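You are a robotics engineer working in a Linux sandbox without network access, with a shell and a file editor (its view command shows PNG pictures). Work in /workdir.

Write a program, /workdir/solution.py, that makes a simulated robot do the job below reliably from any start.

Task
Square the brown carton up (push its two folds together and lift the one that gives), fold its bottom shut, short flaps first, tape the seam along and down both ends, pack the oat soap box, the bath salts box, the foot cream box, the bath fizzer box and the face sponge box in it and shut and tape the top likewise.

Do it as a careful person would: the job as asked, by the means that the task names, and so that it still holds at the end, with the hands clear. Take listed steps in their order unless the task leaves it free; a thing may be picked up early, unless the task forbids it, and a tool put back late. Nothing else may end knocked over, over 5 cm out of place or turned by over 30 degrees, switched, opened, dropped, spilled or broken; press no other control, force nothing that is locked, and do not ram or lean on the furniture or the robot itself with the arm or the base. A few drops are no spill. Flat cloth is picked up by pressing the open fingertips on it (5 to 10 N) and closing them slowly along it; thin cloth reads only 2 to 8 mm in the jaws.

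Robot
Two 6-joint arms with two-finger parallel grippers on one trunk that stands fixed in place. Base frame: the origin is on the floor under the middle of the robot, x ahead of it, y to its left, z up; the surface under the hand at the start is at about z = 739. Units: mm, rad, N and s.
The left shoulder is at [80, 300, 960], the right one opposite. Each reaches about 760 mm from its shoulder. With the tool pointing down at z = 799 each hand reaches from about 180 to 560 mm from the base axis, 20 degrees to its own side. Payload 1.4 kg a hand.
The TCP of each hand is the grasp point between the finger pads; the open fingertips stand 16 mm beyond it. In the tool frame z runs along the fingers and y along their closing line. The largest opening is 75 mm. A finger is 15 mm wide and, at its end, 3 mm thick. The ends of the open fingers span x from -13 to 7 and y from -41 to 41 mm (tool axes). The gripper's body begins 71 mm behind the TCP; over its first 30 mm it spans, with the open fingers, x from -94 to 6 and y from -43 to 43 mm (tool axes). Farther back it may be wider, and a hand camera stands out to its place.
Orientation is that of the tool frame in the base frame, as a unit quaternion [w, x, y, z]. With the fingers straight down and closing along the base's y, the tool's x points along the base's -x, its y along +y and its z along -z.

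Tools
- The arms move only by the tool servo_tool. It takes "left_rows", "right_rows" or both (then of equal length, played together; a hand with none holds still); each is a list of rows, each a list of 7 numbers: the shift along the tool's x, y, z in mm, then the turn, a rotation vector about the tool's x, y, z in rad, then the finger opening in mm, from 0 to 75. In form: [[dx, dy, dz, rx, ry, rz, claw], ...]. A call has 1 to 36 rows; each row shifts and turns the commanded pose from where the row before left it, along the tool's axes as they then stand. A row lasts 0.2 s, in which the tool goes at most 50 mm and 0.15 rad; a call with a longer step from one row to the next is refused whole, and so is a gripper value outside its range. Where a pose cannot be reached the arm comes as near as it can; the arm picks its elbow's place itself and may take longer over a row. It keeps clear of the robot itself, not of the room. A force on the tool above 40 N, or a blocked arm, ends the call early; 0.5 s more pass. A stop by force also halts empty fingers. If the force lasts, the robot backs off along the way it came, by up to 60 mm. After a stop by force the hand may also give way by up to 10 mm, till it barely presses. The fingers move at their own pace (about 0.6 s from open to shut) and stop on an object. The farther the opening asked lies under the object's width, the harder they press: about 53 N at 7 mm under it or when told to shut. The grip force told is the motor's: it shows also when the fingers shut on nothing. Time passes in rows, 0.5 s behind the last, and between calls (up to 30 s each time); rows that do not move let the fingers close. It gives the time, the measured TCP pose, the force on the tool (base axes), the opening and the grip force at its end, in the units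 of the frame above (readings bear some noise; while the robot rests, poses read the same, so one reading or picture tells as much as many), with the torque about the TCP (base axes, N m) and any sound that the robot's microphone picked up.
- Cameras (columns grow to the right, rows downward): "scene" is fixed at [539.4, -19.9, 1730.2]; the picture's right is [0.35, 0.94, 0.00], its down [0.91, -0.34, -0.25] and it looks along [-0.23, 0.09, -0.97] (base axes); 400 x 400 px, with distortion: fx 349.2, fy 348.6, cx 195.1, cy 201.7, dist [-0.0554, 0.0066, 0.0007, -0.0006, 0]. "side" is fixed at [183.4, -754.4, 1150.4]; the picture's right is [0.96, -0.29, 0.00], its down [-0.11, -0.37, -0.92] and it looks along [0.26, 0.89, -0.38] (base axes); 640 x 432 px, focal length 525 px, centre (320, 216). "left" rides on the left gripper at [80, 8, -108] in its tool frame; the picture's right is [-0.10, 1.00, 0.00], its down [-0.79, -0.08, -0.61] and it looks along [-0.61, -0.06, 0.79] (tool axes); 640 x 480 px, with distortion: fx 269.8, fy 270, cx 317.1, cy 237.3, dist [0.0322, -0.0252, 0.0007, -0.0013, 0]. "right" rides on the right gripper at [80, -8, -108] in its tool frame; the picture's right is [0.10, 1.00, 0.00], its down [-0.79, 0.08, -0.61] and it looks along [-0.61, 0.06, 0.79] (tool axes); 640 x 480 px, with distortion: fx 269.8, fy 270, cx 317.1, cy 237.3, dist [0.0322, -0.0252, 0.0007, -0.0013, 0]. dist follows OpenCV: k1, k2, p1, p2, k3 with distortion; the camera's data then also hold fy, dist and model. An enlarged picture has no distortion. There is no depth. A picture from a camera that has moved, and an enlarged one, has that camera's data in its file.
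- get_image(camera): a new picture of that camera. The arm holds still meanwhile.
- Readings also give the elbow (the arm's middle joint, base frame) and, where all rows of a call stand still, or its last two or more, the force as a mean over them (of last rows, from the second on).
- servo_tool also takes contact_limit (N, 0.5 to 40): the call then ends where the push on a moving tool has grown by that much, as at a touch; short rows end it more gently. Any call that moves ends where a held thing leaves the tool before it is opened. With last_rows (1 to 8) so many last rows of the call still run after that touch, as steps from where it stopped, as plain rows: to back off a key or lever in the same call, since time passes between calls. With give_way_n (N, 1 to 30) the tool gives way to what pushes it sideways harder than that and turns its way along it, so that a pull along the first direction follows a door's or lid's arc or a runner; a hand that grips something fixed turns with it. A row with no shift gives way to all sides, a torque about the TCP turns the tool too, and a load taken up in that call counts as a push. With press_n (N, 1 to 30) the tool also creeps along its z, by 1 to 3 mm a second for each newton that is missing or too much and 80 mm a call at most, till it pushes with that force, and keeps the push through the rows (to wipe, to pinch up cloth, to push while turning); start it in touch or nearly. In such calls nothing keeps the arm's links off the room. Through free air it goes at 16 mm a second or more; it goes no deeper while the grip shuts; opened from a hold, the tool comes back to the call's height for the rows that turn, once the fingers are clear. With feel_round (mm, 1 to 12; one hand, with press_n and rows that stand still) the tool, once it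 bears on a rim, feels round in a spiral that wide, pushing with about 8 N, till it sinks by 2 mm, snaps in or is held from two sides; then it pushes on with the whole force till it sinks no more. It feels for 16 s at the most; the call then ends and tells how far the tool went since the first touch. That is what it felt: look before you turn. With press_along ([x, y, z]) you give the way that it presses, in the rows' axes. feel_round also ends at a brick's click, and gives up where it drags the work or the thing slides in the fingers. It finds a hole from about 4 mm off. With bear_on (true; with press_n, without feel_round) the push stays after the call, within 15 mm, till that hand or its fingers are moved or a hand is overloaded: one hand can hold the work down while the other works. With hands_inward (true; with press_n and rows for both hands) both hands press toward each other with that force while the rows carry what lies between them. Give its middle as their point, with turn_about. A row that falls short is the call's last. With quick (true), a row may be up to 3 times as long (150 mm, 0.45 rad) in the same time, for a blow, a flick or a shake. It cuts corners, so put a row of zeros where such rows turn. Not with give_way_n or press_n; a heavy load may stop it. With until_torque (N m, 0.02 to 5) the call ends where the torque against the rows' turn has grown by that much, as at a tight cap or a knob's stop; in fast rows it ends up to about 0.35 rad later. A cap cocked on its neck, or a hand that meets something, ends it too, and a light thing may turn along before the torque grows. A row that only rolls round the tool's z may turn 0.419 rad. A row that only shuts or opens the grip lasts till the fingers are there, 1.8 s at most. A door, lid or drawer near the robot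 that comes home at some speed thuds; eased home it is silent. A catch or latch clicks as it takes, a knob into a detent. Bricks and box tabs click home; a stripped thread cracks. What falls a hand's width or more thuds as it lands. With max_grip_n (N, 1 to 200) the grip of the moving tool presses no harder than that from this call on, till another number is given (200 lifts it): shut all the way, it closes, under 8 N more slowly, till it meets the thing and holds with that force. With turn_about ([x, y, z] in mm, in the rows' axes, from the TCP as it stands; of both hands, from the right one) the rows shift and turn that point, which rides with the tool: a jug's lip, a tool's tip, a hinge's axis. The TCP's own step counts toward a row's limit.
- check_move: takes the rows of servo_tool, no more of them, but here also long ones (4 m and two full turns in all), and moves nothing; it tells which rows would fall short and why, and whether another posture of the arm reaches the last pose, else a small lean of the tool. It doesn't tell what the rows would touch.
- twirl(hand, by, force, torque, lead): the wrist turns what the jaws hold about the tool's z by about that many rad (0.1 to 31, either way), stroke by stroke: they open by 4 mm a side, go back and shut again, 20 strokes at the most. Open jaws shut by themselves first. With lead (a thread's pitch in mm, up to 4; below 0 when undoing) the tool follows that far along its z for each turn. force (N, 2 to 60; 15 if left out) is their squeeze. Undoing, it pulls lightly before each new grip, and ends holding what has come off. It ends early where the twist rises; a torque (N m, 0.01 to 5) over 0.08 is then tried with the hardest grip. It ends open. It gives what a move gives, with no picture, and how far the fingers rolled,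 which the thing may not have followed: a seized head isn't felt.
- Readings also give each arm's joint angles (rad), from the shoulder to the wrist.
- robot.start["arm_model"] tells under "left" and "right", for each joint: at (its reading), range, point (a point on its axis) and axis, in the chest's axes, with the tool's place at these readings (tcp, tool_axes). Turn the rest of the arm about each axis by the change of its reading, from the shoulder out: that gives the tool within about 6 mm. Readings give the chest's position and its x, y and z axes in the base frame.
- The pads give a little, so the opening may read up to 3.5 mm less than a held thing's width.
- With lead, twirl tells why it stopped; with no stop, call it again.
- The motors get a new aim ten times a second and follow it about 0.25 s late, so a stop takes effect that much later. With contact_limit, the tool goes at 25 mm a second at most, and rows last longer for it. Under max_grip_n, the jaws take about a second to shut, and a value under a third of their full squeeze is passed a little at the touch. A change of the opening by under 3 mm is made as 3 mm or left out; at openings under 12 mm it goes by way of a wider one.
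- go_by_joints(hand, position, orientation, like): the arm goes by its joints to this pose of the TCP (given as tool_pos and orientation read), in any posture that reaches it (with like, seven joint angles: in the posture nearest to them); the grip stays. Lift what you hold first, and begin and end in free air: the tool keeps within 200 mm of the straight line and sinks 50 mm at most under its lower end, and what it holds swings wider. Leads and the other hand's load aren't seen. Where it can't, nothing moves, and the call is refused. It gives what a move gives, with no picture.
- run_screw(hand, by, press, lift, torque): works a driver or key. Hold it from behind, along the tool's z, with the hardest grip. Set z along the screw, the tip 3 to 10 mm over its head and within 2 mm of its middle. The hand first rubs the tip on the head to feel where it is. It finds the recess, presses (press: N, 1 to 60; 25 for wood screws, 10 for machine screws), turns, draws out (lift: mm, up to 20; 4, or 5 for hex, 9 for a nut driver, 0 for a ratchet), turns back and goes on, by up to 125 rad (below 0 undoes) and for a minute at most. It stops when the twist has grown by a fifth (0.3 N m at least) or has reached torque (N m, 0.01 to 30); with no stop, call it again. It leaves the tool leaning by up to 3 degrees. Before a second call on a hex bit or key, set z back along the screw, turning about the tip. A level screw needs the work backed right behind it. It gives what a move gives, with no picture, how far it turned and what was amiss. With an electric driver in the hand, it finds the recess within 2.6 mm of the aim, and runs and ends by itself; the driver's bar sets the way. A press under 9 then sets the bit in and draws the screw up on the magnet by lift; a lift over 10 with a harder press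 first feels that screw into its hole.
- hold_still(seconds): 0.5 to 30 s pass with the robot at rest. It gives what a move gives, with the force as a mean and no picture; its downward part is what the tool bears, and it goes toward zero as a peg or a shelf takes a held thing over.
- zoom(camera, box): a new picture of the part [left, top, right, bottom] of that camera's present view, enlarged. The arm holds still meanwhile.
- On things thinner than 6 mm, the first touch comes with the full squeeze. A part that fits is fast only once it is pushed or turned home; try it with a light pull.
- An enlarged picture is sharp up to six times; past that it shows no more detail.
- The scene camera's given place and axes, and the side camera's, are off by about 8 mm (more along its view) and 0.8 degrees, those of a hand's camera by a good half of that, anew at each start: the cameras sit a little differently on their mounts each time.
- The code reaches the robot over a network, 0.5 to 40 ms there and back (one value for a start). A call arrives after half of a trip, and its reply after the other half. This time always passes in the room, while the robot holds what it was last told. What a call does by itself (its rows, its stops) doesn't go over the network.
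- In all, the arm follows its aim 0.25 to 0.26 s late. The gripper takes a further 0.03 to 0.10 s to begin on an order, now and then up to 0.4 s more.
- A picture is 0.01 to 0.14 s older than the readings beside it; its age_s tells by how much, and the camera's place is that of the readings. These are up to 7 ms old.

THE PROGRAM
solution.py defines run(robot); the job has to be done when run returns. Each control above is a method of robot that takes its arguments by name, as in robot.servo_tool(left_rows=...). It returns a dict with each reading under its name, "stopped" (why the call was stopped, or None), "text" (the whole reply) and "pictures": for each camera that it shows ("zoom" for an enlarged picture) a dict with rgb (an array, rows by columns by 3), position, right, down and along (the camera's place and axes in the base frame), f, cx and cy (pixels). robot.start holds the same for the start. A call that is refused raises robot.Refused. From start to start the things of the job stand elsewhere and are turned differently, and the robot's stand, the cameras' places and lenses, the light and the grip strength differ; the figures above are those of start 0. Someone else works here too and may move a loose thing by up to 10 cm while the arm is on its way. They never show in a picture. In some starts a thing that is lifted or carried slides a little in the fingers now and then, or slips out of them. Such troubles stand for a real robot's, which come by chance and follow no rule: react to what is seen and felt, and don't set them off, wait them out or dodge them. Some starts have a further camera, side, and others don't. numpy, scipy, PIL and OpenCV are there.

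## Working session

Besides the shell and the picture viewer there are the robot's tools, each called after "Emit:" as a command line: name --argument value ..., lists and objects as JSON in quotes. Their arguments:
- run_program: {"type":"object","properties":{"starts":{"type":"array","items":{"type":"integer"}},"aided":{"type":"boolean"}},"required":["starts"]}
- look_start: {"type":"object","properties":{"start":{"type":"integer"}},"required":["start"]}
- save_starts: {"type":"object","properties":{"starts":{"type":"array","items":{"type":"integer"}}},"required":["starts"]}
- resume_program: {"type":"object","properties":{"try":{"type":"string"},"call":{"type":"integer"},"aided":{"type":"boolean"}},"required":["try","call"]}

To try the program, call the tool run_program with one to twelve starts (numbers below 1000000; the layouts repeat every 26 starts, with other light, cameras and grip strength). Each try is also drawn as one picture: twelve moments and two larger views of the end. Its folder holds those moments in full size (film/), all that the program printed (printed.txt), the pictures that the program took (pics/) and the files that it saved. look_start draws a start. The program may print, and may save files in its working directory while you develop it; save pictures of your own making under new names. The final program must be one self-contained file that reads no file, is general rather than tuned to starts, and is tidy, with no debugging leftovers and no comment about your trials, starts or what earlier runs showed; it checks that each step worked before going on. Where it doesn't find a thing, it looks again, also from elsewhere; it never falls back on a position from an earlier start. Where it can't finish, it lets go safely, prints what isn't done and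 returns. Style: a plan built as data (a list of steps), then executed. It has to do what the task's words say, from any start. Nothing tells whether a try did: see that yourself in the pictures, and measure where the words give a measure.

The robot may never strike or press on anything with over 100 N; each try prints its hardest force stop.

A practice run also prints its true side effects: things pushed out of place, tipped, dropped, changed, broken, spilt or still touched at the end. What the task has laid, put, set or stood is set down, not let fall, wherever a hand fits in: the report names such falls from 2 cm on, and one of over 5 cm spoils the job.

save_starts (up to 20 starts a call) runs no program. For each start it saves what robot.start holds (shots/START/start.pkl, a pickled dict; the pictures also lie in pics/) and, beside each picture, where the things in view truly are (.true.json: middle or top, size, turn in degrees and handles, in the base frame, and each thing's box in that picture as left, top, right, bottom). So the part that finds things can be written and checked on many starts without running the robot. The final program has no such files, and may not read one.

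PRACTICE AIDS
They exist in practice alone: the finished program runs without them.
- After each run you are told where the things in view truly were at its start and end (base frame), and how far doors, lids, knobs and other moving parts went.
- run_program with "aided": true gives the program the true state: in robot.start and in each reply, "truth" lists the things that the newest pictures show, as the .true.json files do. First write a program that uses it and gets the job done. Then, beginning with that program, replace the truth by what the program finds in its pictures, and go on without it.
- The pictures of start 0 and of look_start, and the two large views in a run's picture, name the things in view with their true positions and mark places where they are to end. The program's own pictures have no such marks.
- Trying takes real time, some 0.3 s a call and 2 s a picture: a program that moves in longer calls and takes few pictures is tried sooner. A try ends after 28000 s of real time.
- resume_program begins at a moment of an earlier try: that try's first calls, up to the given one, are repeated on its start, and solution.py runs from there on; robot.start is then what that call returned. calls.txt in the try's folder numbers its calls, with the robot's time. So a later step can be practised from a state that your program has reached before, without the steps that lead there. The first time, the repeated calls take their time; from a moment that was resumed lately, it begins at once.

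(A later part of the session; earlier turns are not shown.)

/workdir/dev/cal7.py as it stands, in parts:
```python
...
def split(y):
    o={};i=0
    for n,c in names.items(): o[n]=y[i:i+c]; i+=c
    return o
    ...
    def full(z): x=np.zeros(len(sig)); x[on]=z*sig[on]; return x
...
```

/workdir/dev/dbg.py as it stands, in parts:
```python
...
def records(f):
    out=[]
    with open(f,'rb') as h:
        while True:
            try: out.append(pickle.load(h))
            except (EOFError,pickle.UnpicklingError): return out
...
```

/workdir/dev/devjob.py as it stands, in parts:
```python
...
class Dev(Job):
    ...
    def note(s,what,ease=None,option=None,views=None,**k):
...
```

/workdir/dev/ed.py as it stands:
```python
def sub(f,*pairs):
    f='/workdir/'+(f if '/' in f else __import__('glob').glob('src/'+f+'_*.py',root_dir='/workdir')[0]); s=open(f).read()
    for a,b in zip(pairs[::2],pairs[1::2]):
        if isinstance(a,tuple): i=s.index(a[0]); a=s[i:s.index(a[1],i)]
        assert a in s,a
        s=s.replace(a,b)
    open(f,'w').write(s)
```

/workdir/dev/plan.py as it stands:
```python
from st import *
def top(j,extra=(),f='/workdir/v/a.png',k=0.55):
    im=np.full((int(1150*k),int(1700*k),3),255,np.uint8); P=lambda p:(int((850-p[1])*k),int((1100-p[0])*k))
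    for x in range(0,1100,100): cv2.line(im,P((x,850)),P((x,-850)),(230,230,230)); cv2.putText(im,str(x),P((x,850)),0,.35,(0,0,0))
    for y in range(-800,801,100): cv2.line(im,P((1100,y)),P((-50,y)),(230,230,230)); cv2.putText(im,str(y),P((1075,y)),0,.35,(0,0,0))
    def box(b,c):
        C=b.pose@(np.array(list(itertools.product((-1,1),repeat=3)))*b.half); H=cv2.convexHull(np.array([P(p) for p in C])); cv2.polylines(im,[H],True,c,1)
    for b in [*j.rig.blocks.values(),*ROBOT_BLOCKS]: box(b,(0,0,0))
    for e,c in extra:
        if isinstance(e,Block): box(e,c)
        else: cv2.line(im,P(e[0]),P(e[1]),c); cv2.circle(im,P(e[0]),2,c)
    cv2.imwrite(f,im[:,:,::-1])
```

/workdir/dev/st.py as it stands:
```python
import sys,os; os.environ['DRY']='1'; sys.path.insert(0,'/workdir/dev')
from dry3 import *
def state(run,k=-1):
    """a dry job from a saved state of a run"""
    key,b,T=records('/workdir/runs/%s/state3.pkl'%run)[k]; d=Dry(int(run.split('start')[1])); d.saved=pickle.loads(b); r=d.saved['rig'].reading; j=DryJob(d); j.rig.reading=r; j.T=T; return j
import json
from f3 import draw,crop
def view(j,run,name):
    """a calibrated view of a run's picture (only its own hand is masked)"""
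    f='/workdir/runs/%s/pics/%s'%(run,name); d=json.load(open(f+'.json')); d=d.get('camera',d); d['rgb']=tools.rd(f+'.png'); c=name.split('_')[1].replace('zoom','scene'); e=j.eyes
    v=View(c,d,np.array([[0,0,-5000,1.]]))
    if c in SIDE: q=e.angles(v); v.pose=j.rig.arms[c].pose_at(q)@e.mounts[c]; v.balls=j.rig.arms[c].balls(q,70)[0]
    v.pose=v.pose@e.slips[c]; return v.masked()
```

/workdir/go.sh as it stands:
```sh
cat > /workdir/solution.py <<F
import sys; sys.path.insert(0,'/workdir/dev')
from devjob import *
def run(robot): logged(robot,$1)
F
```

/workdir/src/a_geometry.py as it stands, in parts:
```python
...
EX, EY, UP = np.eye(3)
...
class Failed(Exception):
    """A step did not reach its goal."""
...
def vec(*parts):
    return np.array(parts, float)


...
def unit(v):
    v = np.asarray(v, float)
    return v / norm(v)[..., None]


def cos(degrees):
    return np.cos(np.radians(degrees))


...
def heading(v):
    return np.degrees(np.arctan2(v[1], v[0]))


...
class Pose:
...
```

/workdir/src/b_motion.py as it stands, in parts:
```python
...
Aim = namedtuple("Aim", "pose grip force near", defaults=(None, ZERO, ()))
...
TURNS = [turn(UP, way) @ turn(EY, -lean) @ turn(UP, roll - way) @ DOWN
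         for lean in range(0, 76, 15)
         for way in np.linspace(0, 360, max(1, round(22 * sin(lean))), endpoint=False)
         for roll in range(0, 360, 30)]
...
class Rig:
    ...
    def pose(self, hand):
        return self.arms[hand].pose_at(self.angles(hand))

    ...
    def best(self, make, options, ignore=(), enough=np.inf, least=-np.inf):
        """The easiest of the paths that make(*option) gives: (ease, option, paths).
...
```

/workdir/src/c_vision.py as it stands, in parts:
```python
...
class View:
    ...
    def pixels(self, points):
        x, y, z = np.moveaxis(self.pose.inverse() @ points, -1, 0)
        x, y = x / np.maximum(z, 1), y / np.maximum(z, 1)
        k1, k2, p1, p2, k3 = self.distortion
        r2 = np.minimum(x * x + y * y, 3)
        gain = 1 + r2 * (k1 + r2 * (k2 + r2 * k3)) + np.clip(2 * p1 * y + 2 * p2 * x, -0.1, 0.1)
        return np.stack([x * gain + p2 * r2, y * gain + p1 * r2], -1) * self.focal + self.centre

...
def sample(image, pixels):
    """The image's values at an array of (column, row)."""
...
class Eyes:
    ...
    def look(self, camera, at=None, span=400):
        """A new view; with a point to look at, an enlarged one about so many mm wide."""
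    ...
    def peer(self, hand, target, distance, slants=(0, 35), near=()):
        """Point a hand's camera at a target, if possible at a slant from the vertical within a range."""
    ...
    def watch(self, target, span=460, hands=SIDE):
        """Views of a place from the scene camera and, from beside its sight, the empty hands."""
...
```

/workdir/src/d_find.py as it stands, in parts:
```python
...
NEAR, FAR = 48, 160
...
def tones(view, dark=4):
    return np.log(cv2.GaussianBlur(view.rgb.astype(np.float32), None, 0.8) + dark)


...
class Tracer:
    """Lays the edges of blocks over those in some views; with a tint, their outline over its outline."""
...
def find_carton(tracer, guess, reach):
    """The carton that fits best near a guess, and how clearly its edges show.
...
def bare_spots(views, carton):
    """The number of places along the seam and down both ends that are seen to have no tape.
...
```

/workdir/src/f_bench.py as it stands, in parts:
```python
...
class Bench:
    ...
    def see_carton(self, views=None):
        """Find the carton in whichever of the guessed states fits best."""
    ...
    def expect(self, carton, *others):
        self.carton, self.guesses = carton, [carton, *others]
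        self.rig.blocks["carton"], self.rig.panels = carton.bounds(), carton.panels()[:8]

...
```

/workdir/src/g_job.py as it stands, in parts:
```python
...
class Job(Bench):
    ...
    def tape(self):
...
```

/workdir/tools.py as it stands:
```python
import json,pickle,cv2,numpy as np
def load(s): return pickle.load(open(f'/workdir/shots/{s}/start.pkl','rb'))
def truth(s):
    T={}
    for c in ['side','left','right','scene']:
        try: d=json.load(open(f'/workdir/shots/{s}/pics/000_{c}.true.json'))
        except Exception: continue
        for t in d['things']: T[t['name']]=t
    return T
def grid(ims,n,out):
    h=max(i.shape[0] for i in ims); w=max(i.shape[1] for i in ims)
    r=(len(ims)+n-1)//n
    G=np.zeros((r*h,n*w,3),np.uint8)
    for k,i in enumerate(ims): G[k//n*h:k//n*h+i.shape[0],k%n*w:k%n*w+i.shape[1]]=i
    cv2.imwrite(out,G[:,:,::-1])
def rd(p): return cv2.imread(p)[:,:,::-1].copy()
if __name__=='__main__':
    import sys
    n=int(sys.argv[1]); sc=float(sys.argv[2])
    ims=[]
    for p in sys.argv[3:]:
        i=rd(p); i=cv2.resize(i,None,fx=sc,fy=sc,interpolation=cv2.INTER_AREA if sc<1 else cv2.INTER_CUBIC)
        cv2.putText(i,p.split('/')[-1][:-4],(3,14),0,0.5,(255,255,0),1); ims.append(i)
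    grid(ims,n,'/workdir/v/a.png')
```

View /workdir/runs/130_start200/film.png

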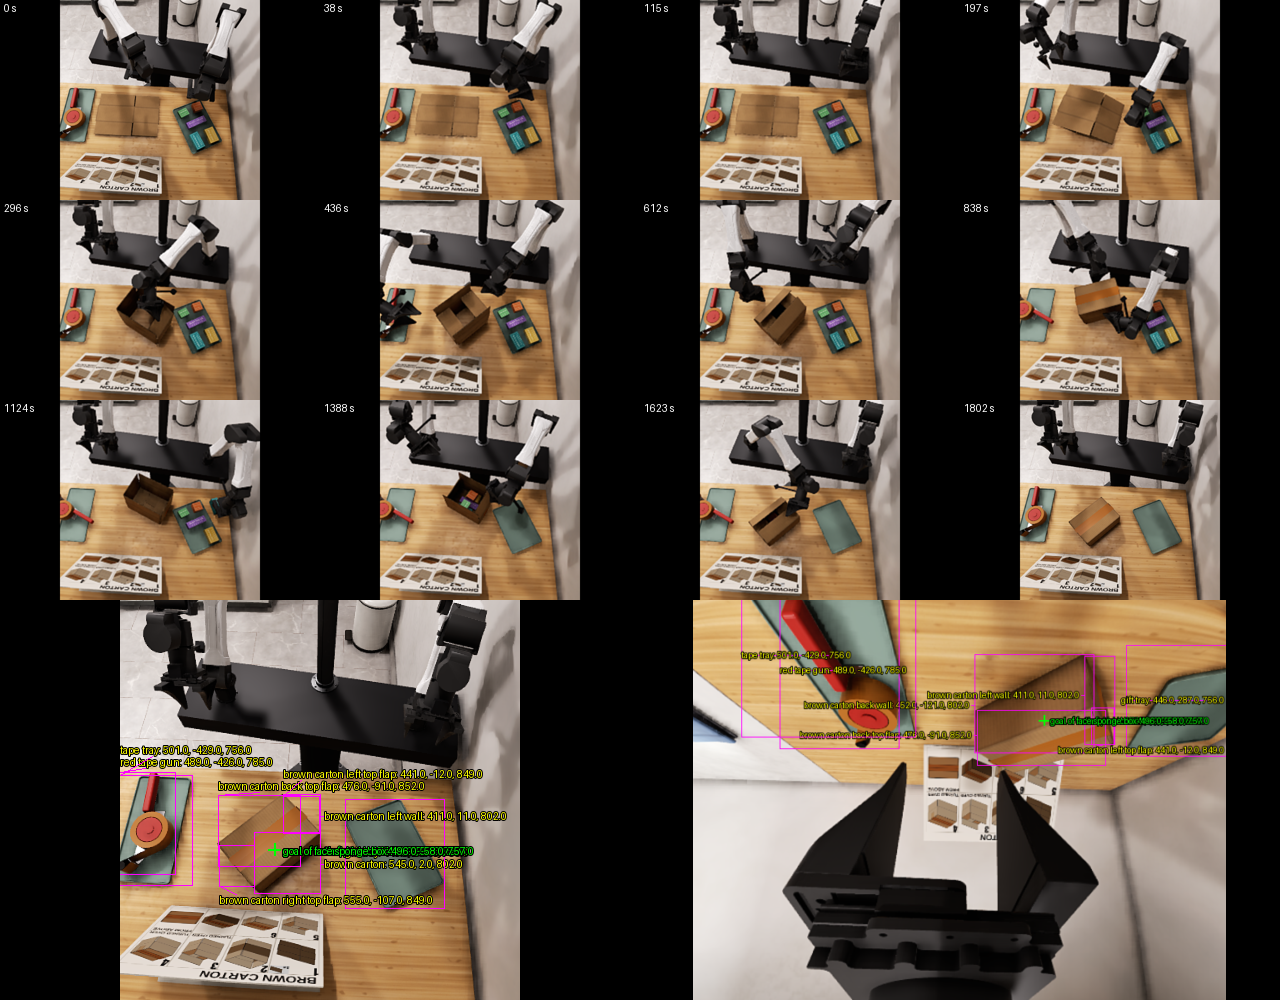

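```bash
cd /workdir; sed -n '/^def bare_spots/,$p' src/d_find.py; sed -n '/^class Eyes/,/def calibrate/p' src/c_vision.py; grep -n "STRIP" -B3 -A6 src/e_paths.py | head -50; grep -nE "get_image|zoom" runs/130_start200/calls.txt | tail -24 | cut -c1-70; ls runs/130_start200/pics | tail -6
```

```text
def bare_spots(views, carton):
    """The number of places along the seam and down both ends that are seen to have no tape.

    The tape is redder than the card beside it, or brighter where it glares.
    """
    seam = [(x, 0, 2) for x in range(-100, 101, 20)] + [(x, 0, -z) for x in (-114, 114) for z in (16, 30)]
    normals = np.array([UP if z > 0 else np.sign(x) * EX for x, _, z in seam]) @ carton.pose.R.T
    points = carton.top @ (np.array(seam)[:, None] + np.outer((-12, 12, -45, 45), EY))
    contrasts = np.full(len(seam), np.nan)
    for view in views:
        colours = sample(cv2.blur(tones(view, 10), (3, 3)), view.pixels(points))
        red, _, blue = (colours[:, :2] - colours[:, 2:].mean(1, keepdims=True)).T
        shown = view.sees(points).all(1) & ((unit(view.pose.p - points[:, 0]) * normals).sum(1) > 0.35)
        contrasts[shown] = np.fmax(contrasts, np.maximum(red - blue, red).min(0))[shown]
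    bare_spots.contrasts = contrasts  # DEV
    return (contrasts < 0.1).sum()
class Eyes:
    """The cameras. For each it keeps the given mount and how the true one differs from that."""

    HOME = vec(0, 0.3, 1.58, 1.26, 1.57, 0)

    def __init__(self, rig):
        self.rig = rig
        first = {c: self.view(c, rig.robot.start["pictures"][c]) for c in ("scene", *SIDE)}
        self.scene = first["scene"]
        self.mounts = {h: rig.read_pose(h).inverse() @ first[h].given for h in SIDE}
        self.slips = {c: Pose() for c in first}

    def view(self, camera, picture):
        rig = self.rig
        balls = [arm.balls(rig.angles(h), round(rig.width(h)))[0] for h, arm in rig.arms.items()]
        return View(camera, picture, np.vstack(balls))

    def angles(self, view):
        return joints(view.camera, view.given @ self.mounts[view.camera].inverse())[0]

    def look(self, camera, at=None, span=400):
        """A new view; with a point to look at, an enlarged one about so many mm wide."""
        if at is None:
            picture = self.rig.robot.get_image(camera=camera)["pictures"][camera]
        else:
            half = int(min(span / 2 * self.scene.focal[0] / norm(at - self.scene.pose.p),
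                           *self.scene.size / 2))
            u, v = np.clip(self.scene.pixels(at), half, self.scene.size - half).astype(int).tolist()
            box = [u - half, v - half, u + half, v + half]
            picture = self.rig.robot.zoom(camera=camera, box=box)["pictures"]["zoom"]
        view = self.view(camera, picture)
        if camera in SIDE:
            view.pose = self.rig.arms[camera].pose_at(self.angles(view)) @ self.mounts[camera]
        view.pose = view.pose @ self.slips[camera]
        return view.masked()

    def peer(self, hand, target, distance, slants=(0, 35), near=()):
        """Point a hand's camera at a target, if possible at a slant from the vertical within a range."""
        mount = self.mounts[hand]

        def over(R, least, most):
            sight = R @ mount.R @ unit((0, -0.35, 1))
            place = target - sight * distance - R @ mount.p
            if cos(most) <= -sight[2] <= cos(least) and place[0] > 190:
                return {hand: [Aim(Pose(place, R), 75, ZERO, near)]}

        for limits in (slants, (0, 65)):
            if paths := self.rig.best(over, [(R, *limits) for R in TURNS], least=0.05)[2]:
                return self.rig.travel(hand, paths[hand][0])
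        self.rig.park(hand)

    def watch(self, target, span=460, hands=SIDE):
        """Views of a place from the scene camera and, from beside its sight, the empty hands."""
        way = self.scene.pose.p - target
        sight = Block(Pose(target + way / 2, axes(way, EX)), vec(span / 3, span / 3, norm(way) / 2))
        hands = [h for h in hands if not self.rig.arms[h].load.weight]
        for h in sorted(hands, key=lambda h: norm(self.rig.pose(h).p - target)):
            self.peer(h, target, span, (30, 65), [sight])
        return [self.look("scene", target, span), *map(self.look, hands)]

    def overlook(self, target):
        """Views of a place from straight over it, and from the nearer hand's resting place."""
        hand = "left" if target[1] > 0 else "right"
        self.peer(hand, target, 330, (0, 25))
        views = [self.look(hand)]
        self.rig.park(hand)
        return [*views, self.look(hand), self.look("scene", target)]

    def calibrate(self, views, height):
193-
194-Stroke = namedtuple("Stroke", "first last normal")
195-Stroke.__doc__ = "A run of the roller's middle between two (x, z, lean of the gun) over a face of the carton."
196:STRIP = [Stroke((-126, -48, 5), (-126, -6, 5), -EX), Stroke((-102, 15, 5), (-10, 15, 5), UP),
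197-         Stroke((-18, 15, 5), (103, 15, 56), UP), Stroke((126, -12, 56), (126, -48, 56), EX)]
198-READY, TEAR = vec(-156, -54, 5), vec(150, 45, 56)
199-
200-
201-def gun_aim(top, place, grasp=TAPING_GRASP, force=ZERO):
202-    x, z, lean = place
814:814 1599.2 s zoom
815:815 1599.2 s get_image
816:816 1599.2 s get_image
828:828 1633.6 s zoom
829:829 1633.6 s get_image
830:830 1633.7 s get_image
835:835 1642.9 s get_image
839:839 1647.3 s get_image
845:845 1661.3 s get_image
855:855 1672.8 s get_image
869:869 1691.1 s get_image
889:889 1719.7 s get_image
905:905 1747.9 s get_image
913:913 1757.0 s get_image
914:914 1757.0 s zoom
918:918 1764.1 s zoom
919:919 1764.1 s get_image
920:920 1764.2 s get_image
925:925 1776.5 s get_image
927:927 1777.7 s get_image
931:931 1782.3 s get_image
934:934 1788.2 s get_image
942:942 1797.7 s get_image
943:943 1797.7 s zoom
988_right.json
988_right.png
991_right.json
991_right.png
999_right.json
999_right.png
```

```bash
cd /workdir; ls runs/130_start200/pics | grep png | sort -n | tail -12 | tr '\n' ' '; F=$(for r in 200 205; do ls runs/130_start$r/pics/*.png | sort -t/ -k4 -n | tail -12 | head -10; done); python3 tools.py 5 0.5 $F
```

```text
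962_right.png 970_right.png 971_zoom.png 975_zoom.png 976_left.png 977_right.png 982_right.png 984_right.png 988_right.png 991_right.png 999_right.png 1000_zoom.png 
```

View /workdir/v/a.png

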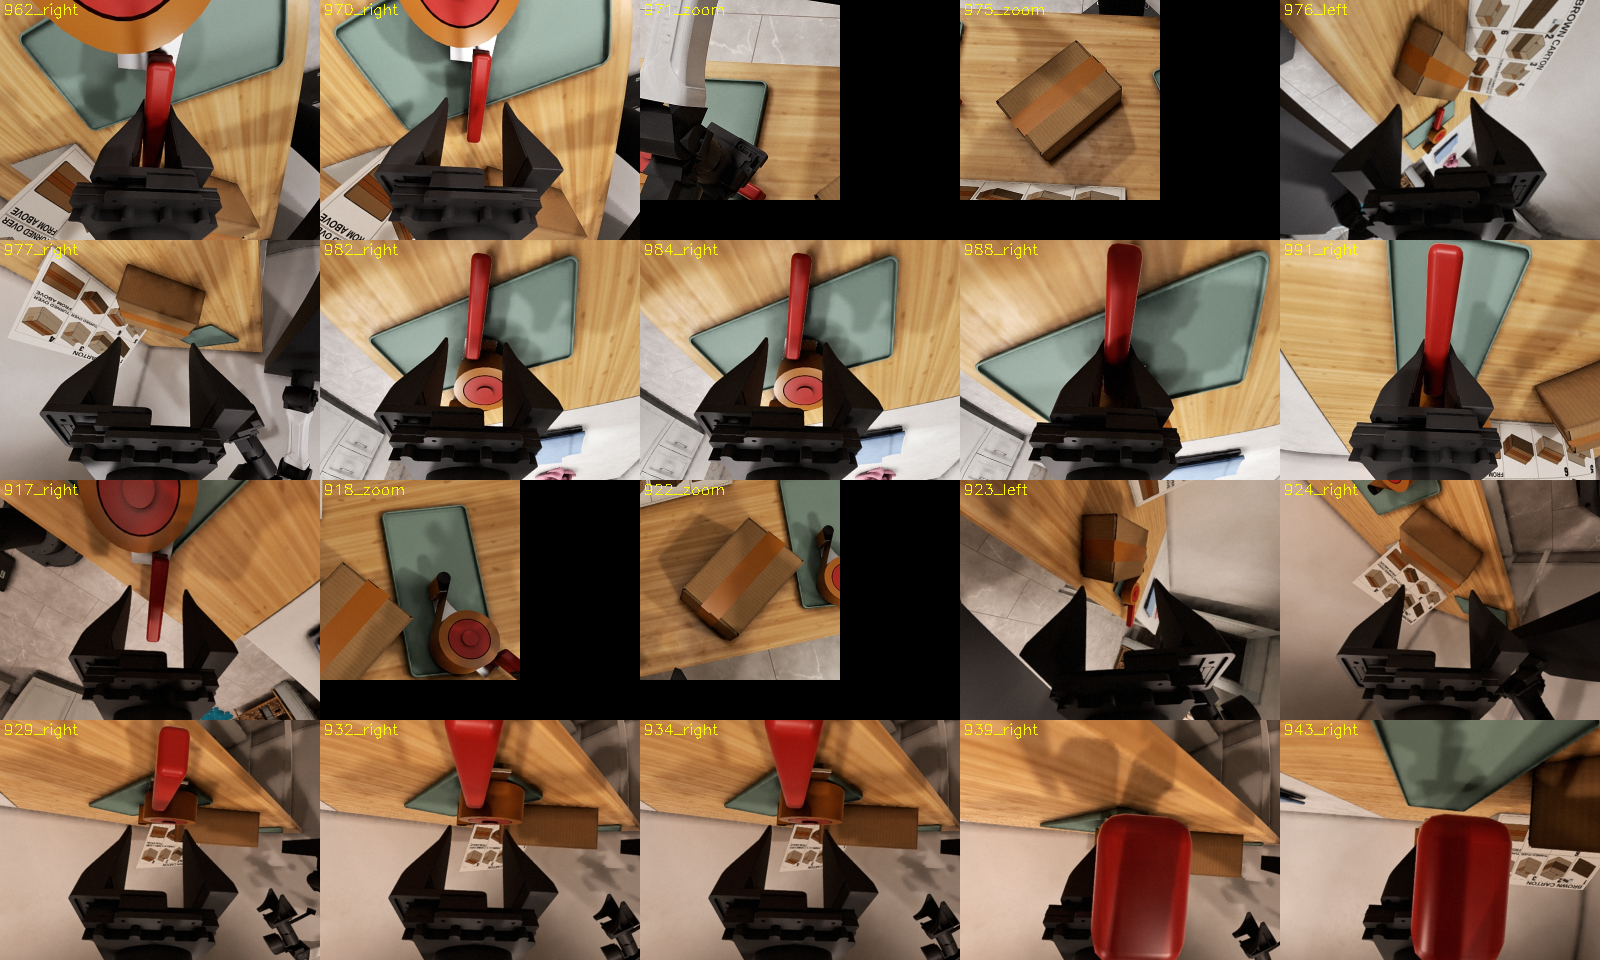

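```bash
cd /workdir; cat > dev/ends.py <<'E'
"""the right-hand pictures of the carton watches after the turn-over"""
import sys,glob,os,re,json,numpy as np,cv2
out=[]
for r in sorted(glob.glob('/workdir/runs/%s_start*'%sys.argv[1])):
    P={int(os.path.basename(f).split('_')[0]):f for f in glob.glob(r+'/pics/*.png')}
    W=[k for k in sorted(P) if 'zoom' in P[k] and 'left' in P.get(k+1,'') and 'right' in P.get(k+2,'')]
    gaps=np.diff(W); late=[i for i in range(len(gaps)) if W[i]>440 and sum('left' in P.get(k,'') for k in range(W[i]+3,W[i+1]))>=3]
    k=W[late[0]]; im=cv2.imread(P[k+2])[20:270,170:470]; im=cv2.resize(im,None,fx=1.3,fy=1.3)
    im=(255*(im/255.)**0.7).astype(np.uint8); cv2.putText(im,r[-3:]+' #%d'%k,(4,16),0,.55,(0,255,255),2); out.append(im)
cv2.imwrite('/workdir/v/a.png',np.vstack([np.hstack(out[i:i+4]) for i in range(0,12,4)]))
E
python3 dev/ends.py 130
```

```text
Traceback (most recent call last):
  File "/workdir/dev/ends.py", line 8, in <module>
    k=W[late[0]]; im=cv2.imread(P[k+2])[20:270,170:470]; im=cv2.resize(im,None,fx=1.3,fy=1.3)
        ~~~~^^^
IndexError: list index out of range
```

View /workdir/v/a.png

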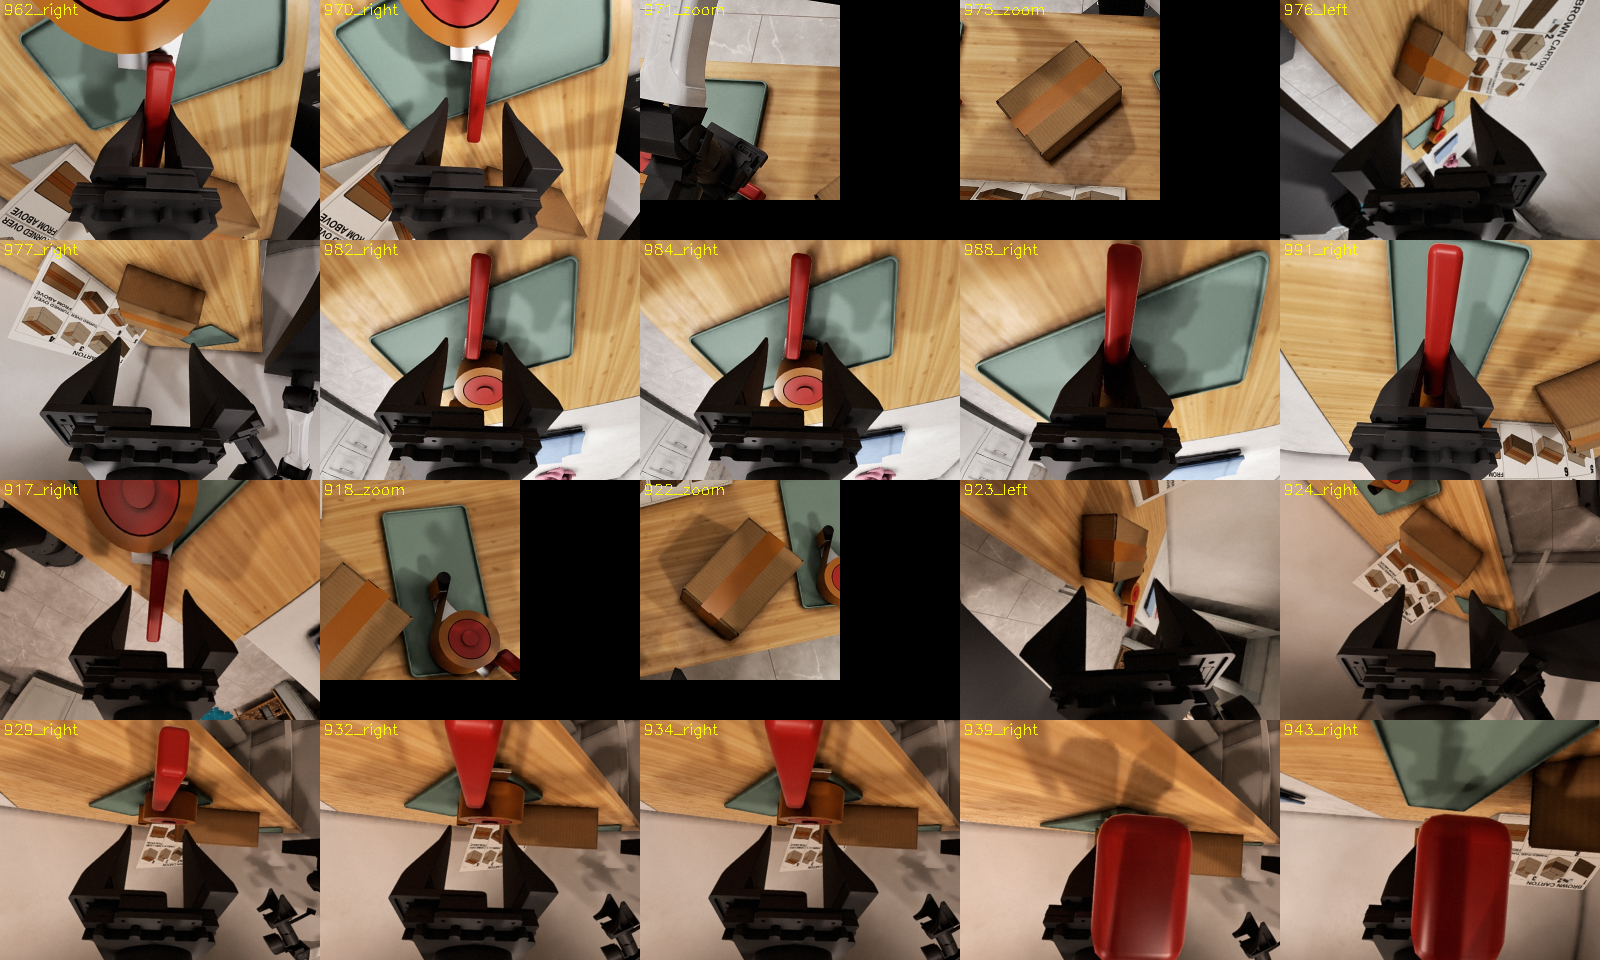

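```bash
cd /workdir/dev; cat > t6.py <<'E'
from plan import *
import glob
for r in sorted(glob.glob('/workdir/runs/12[2-9]_start*/state3.pkl'))[::2]:
    run=r.split('/')[-2]; n=len(records(r))
    if n<8: continue
    j=state(run,7); rig=j.rig; c=j.carton
    if not c.is_shut: continue
    T=c.top; target=T@vec(-114,0,-25); nrm=-T.R[:,0]; mount=j.eyes.mounts['right']; o=[]
    for most in (55,65):
        def over(R,distance,u,v):
            sight=R@mount.R@unit((u,v,1)); place=target-sight*distance-R@mount.p
            if -sight@nrm>=cos(most): return {'right':[Aim(Pose(place,R),75)]}
        for U in ([(0,-.35)],[(0,-.35),(.6,-.35),(-.6,-.35)]):
            e,opt,_=rig.best(over,[(R,d,*u) for R in TURNS for d in (190,240,300) for u in U],('other arm',),least=-.5)
            o.append('%.2f %s'%(e,opt and opt[1:3]))
    print(run,target[:2].round(),round(heading(nrm)),*o,sep=' | ')
E
timeout 500 python3 t6.py
```

```text
122_start128 | [582. -52.] | -23 | -0.06 (190, 0) | 0.42 (190, 0.6) | -0.03 (190, 0) | 0.56 (190, 0.6)
122_start130 | [ 565. -215.] | -37 | -0.23 (190, 0) | 0.32 (190, 0.6) | 0.12 (190, 0) | 0.49 (190, 0.6)
122_start133 | [ 626. -204.] | -37 | -0.19 (190, 0) | 0.24 (190, 0.6) | -0.04 (190, 0) | 0.52 (190, 0.6)
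122_start145 | [567. -65.] | -17 | -0.50 None | 0.07 (190, 0.6) | 0.04 (190, 0) | 0.50 (190, 0.6)
122_start149 | [585. -17.] | -26 | -0.00 (190, 0) | 0.45 (190, 0.6) | 0.35 (240, 0) | 0.60 (190, 0.6)
128_start1017 | [ 600. -191.] | -34 | -0.28 (190, 0) | 0.27 (190, 0.6) | 0.08 (190, 0) | 0.53 (190, 0.6)
128_start147 | [619.  11.] | -19 | -0.25 (190, 0) | 0.16 (190, 0.6) | 0.23 (240, 0) | 0.38 (190, 0.6)
128_start156 | [ 491. -308.] | -43 | -0.03 (190, 0) | 0.33 (190, 0.6) | 0.15 (190, 0) | 0.68 (190, 0.6)
128_start166 | [583.  -5.] | -24 | -0.05 (190, 0) | 0.38 (190, 0.6) | 0.21 (240, 0) | 0.63 (190, 0.6)
128_start178 | [ 568. -185.] | -34 | -0.15 (190, 0) | 0.31 (190, 0.6) | 0.19 (240, 0) | 0.57 (190, 0.6)
129_start1017 | [ 580. -197.] | -36 | -0.28 (190, 0) | 0.27 (190, 0.6) | 0.12 (190, 0) | 0.51 (190, 0.6)
129_start157 | [ 569. -162.] | -31 | -0.00 (190, 0) | 0.35 (190, 0.6) | -0.00 (190, 0) | 0.63 (190, 0.6)
129_start159 | [ 578. -211.] | -41 | -0.25 (190, 0) | 0.49 (190, 0.6) | 0.12 (190, 0) | 0.49 (190, 0.6)
129_start163 | [580. -64.] | -25 | -0.10 (190, 0) | 0.39 (190, 0.6) | 0.01 (190, 0) | 0.49 (190, 0.6)
129_start173 | [593.  16.] | -18 | -0.21 (190, 0) | 0.29 (190, 0.6) | -0.07 (240, 0) | 0.56 (190, 0.6)
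129_start182 | [ 567. -114.] | -30 | -0.05 (190, 0) | 0.41 (190, 0.6) | 0.02 (190, 0) | 0.67 (190, 0.6)
```

```bash
cd /workdir/dev && cat > e1.py <<'E'
from ed import sub
sub('c','''slants=(0, 35), near=()):
        """Point a hand's camera at a target, if possible at a slant from the vertical within a range."""
''','''slants=(0, 35), near=(), normal=UP, aside=0):
        """Point a hand's camera at or beside a target, if possible within a range of slants from its normal."""
''','unit((0, -0.35, 1))','unit((aside, -0.35, 1))','cos(most) <= -sight[2] <= cos(least)','cos(most) <= -sight @ normal <= cos(least)')
sub('d','def bare_spots(views, carton):','def bare_spots(sightings):',
'''that are seen to have no tape.

    The tape is redder than the card beside it, or brighter where it glares.
''','''that are seen to have no tape.

    A sighting is a view with the carton as found in it.
    The tape is redder than the card beside it, or brighter where it glares.
''',
('    normals = np.array([UP if z > 0','        colours = sample(cv2.blur(tones(view, 10), (3, 3)), view.pixels(points))'),
'''    contrasts = np.full(len(seam), np.nan)
    for view, carton in sightings:
        normals = np.array([UP if z > 0 else np.sign(x) * EX for x, _, z in seam]) @ carton.pose.R.T
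        points = carton.top @ (np.array(seam)[:, None] + np.outer((-12, 12, -45, 45), EY))
''')
sub('g',('''        views = self.eyes.watch(self.carton.pose.p)
        self.see_carton(views)
        bare =''','''    # ------------------------------------------------------------ packing'''),
'''        self.check_tape()
        self.expect(self.carton._replace(flaps=(90,) * 4))

    def check_tape(self):
        """Look at the seam and its near end, and then round the corner at its far end."""
        views = self.eyes.watch(self.carton.pose.p)
        self.see_carton(views)
        sightings, top = [(view, self.carton) for view in views], self.carton.top
        self.eyes.peer("right", top @ vec(-114, 0, -25), 190, (0, 58), normal=-top.R[:, 0], aside=0.6)
        view = self.eyes.look("right")
        carton, support = find_carton(Tracer([view]), self.carton, NEAR)
        self.note("end", views=[view], option=(support, carton.pose.p - self.carton.pose.p))  # DEV
        if support > 0.48:
            sightings.append((view, carton))
        bare = bare_spots(sightings)
        self.note("tape", option=100 * bare_spots.contrasts)  # DEV
        if bare:
            raise Failed("the tape is missing in %d places" % bare)

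''')
E
python3 e1.py; cd ..; sed -n '/^def find_carton/,/^def bare_spots/p' src/d_find.py; sed -n '/def note/,/def do/p' dev/devjob.py | cut -c1-220; sh go.sh "0,7,2"
```

```text
def find_carton(tracer, guess, reach):
    """The carton that fits best near a guess, and how clearly its edges show.

    A wide search allows for more skew, and for a foot that rests on something.
    """
    def merit(carton):
        return (tracer.support(carton.panels()) - 0.3).sum()

    def flap_merit(k, angle):
        panels = carton.bent(k, angle).panels()
        pose, half = panels[4 + k]
        return tracer.cut_edge(Block(pose @ Pose(half * UP), half * EY), panels) - abs(angle - guess.flaps[k]) / 40

    def refined(carton, tilt=0):
        def changed(x):
            pose = Pose(carton.pose.p + x[:3], Rotation.from_rotvec(np.radians(x[3:6])).as_matrix() @ carton.pose.R)
            return Carton(pose, tuple(carton.flaps + x[7:]), carton.below, carton.skew + x[6])
        spreads = [8, 8, 2 * tilt, tilt, tilt, 5, 3] + 4 * [0 if carton.is_shut else 3]
        return changed(tracer.refine(lambda x: changed(x).panels(), spreads))

    wide = reach > NEAR
    yaws = range(-(reach // 12) * 4, reach // 3 + 1, 4)
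    if guess.is_flat:
        pose, support = tracer.locate(flat_shape, guess.flat, reach, yaws, 8)
        return lying(pose, 0), min(support + 0.03, tracer.support(flat_shape(pose), [1, 2]).mean() + 0.08)

    def searched(rough, *span):
        poses = tracer.search(lambda pose: rough._replace(pose=pose).panels(), rough.pose, *span)
        return [rough._replace(pose=pose) for pose in poses]

    carton = max(map(refined, searched(guess, reach, yaws, 8)), key=merit)
    if guess.is_upright and not guess.below and guess.flaps[1] < 30:
        skewed = [searched(carton._replace(skew=skew), 32, (-2, 2), 4, 1)[0] for skew in range(-21, 29, 7)]
        carton = max(carton, refined(max(skewed, key=merit)), key=merit)
    if guess.is_upright and not guess.is_shut:
        for k in (1, 3, 0, 2)[:4 if max(guess.flaps[1::2]) < 30 else 2]:
            angles = carton.flaps[k], *range(-21, 64 if k % 2 else 94, 3)
            carton = carton.bent(k, max(angles, key=functools.partial(flap_merit, k)))
        carton = refined(carton)
    return carton, tracer.support((refined(carton, 3) if wide else carton).panels()).mean()


def bare_spots(sightings):
    def note(s,what,ease=None,option=None,views=None,**k):
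        if ease is not None or option is not None: print(' ',what,'' if ease is None else '%.2f'%ease,short(option),'cpu%d'%(time.time()-s.t0) if DRY else '',flush=True)
        if 'failed' in k:
            if not DRY:
                print('  tips',*[s.carton.top.inverse()@(s.rig.pose(h)@TIP) for h in SIDE if s.carton],[f.lineno for f in traceback.extract_tb(sys.exc_info()[2]) if 'g_job' in f.filename]); snap(s.rig,'#%d'%s.rig.robot.n
                views=[s.eyes.look('scene',s.carton and s.carton.pose.p),*map(s.eyes.look,SIDE)]
            s.left-=1
            if not s.left: raise Stop()
        if DRY: return
        if 'snap' in k: snap(s.rig,'#%d %s'%(s.rig.robot.n,what),[h for h,a in s.rig.arms.items() if a.aim.grip<70],k['snap'])
        if 'inside' in k:
            T=s.rig.robot.T; s.seenT={**getattr(s,'seenT',{}),**T}
            try: c=true_carton(T,1).pose
            except Exception: c=s.carton.pose+vec(-2,0,-1)
            print('   in:',*['%s %s %d'%(n.split()[1],(c.inverse()@T[n]['centre']).round().astype(int),wrap(T[n].get('yaw',0)-heading(c.R[:,0]),180)) for n in GIFTS if n in T and norm(c.p-T[n]['centre'])<120])
        if 'found' in k: print('   saw',what,compare(s,what,k['found']),flush=True)
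        if views:
            with open('views.pkl','ab') as f: pickle.dump((what,views,s.rig.robot.T,s.carton,s.height,s.rig.blocks,{h:s.rig.pose(h) for h in SIDE}),f)
    def do(s,first=0,last=None,tries=4):
```

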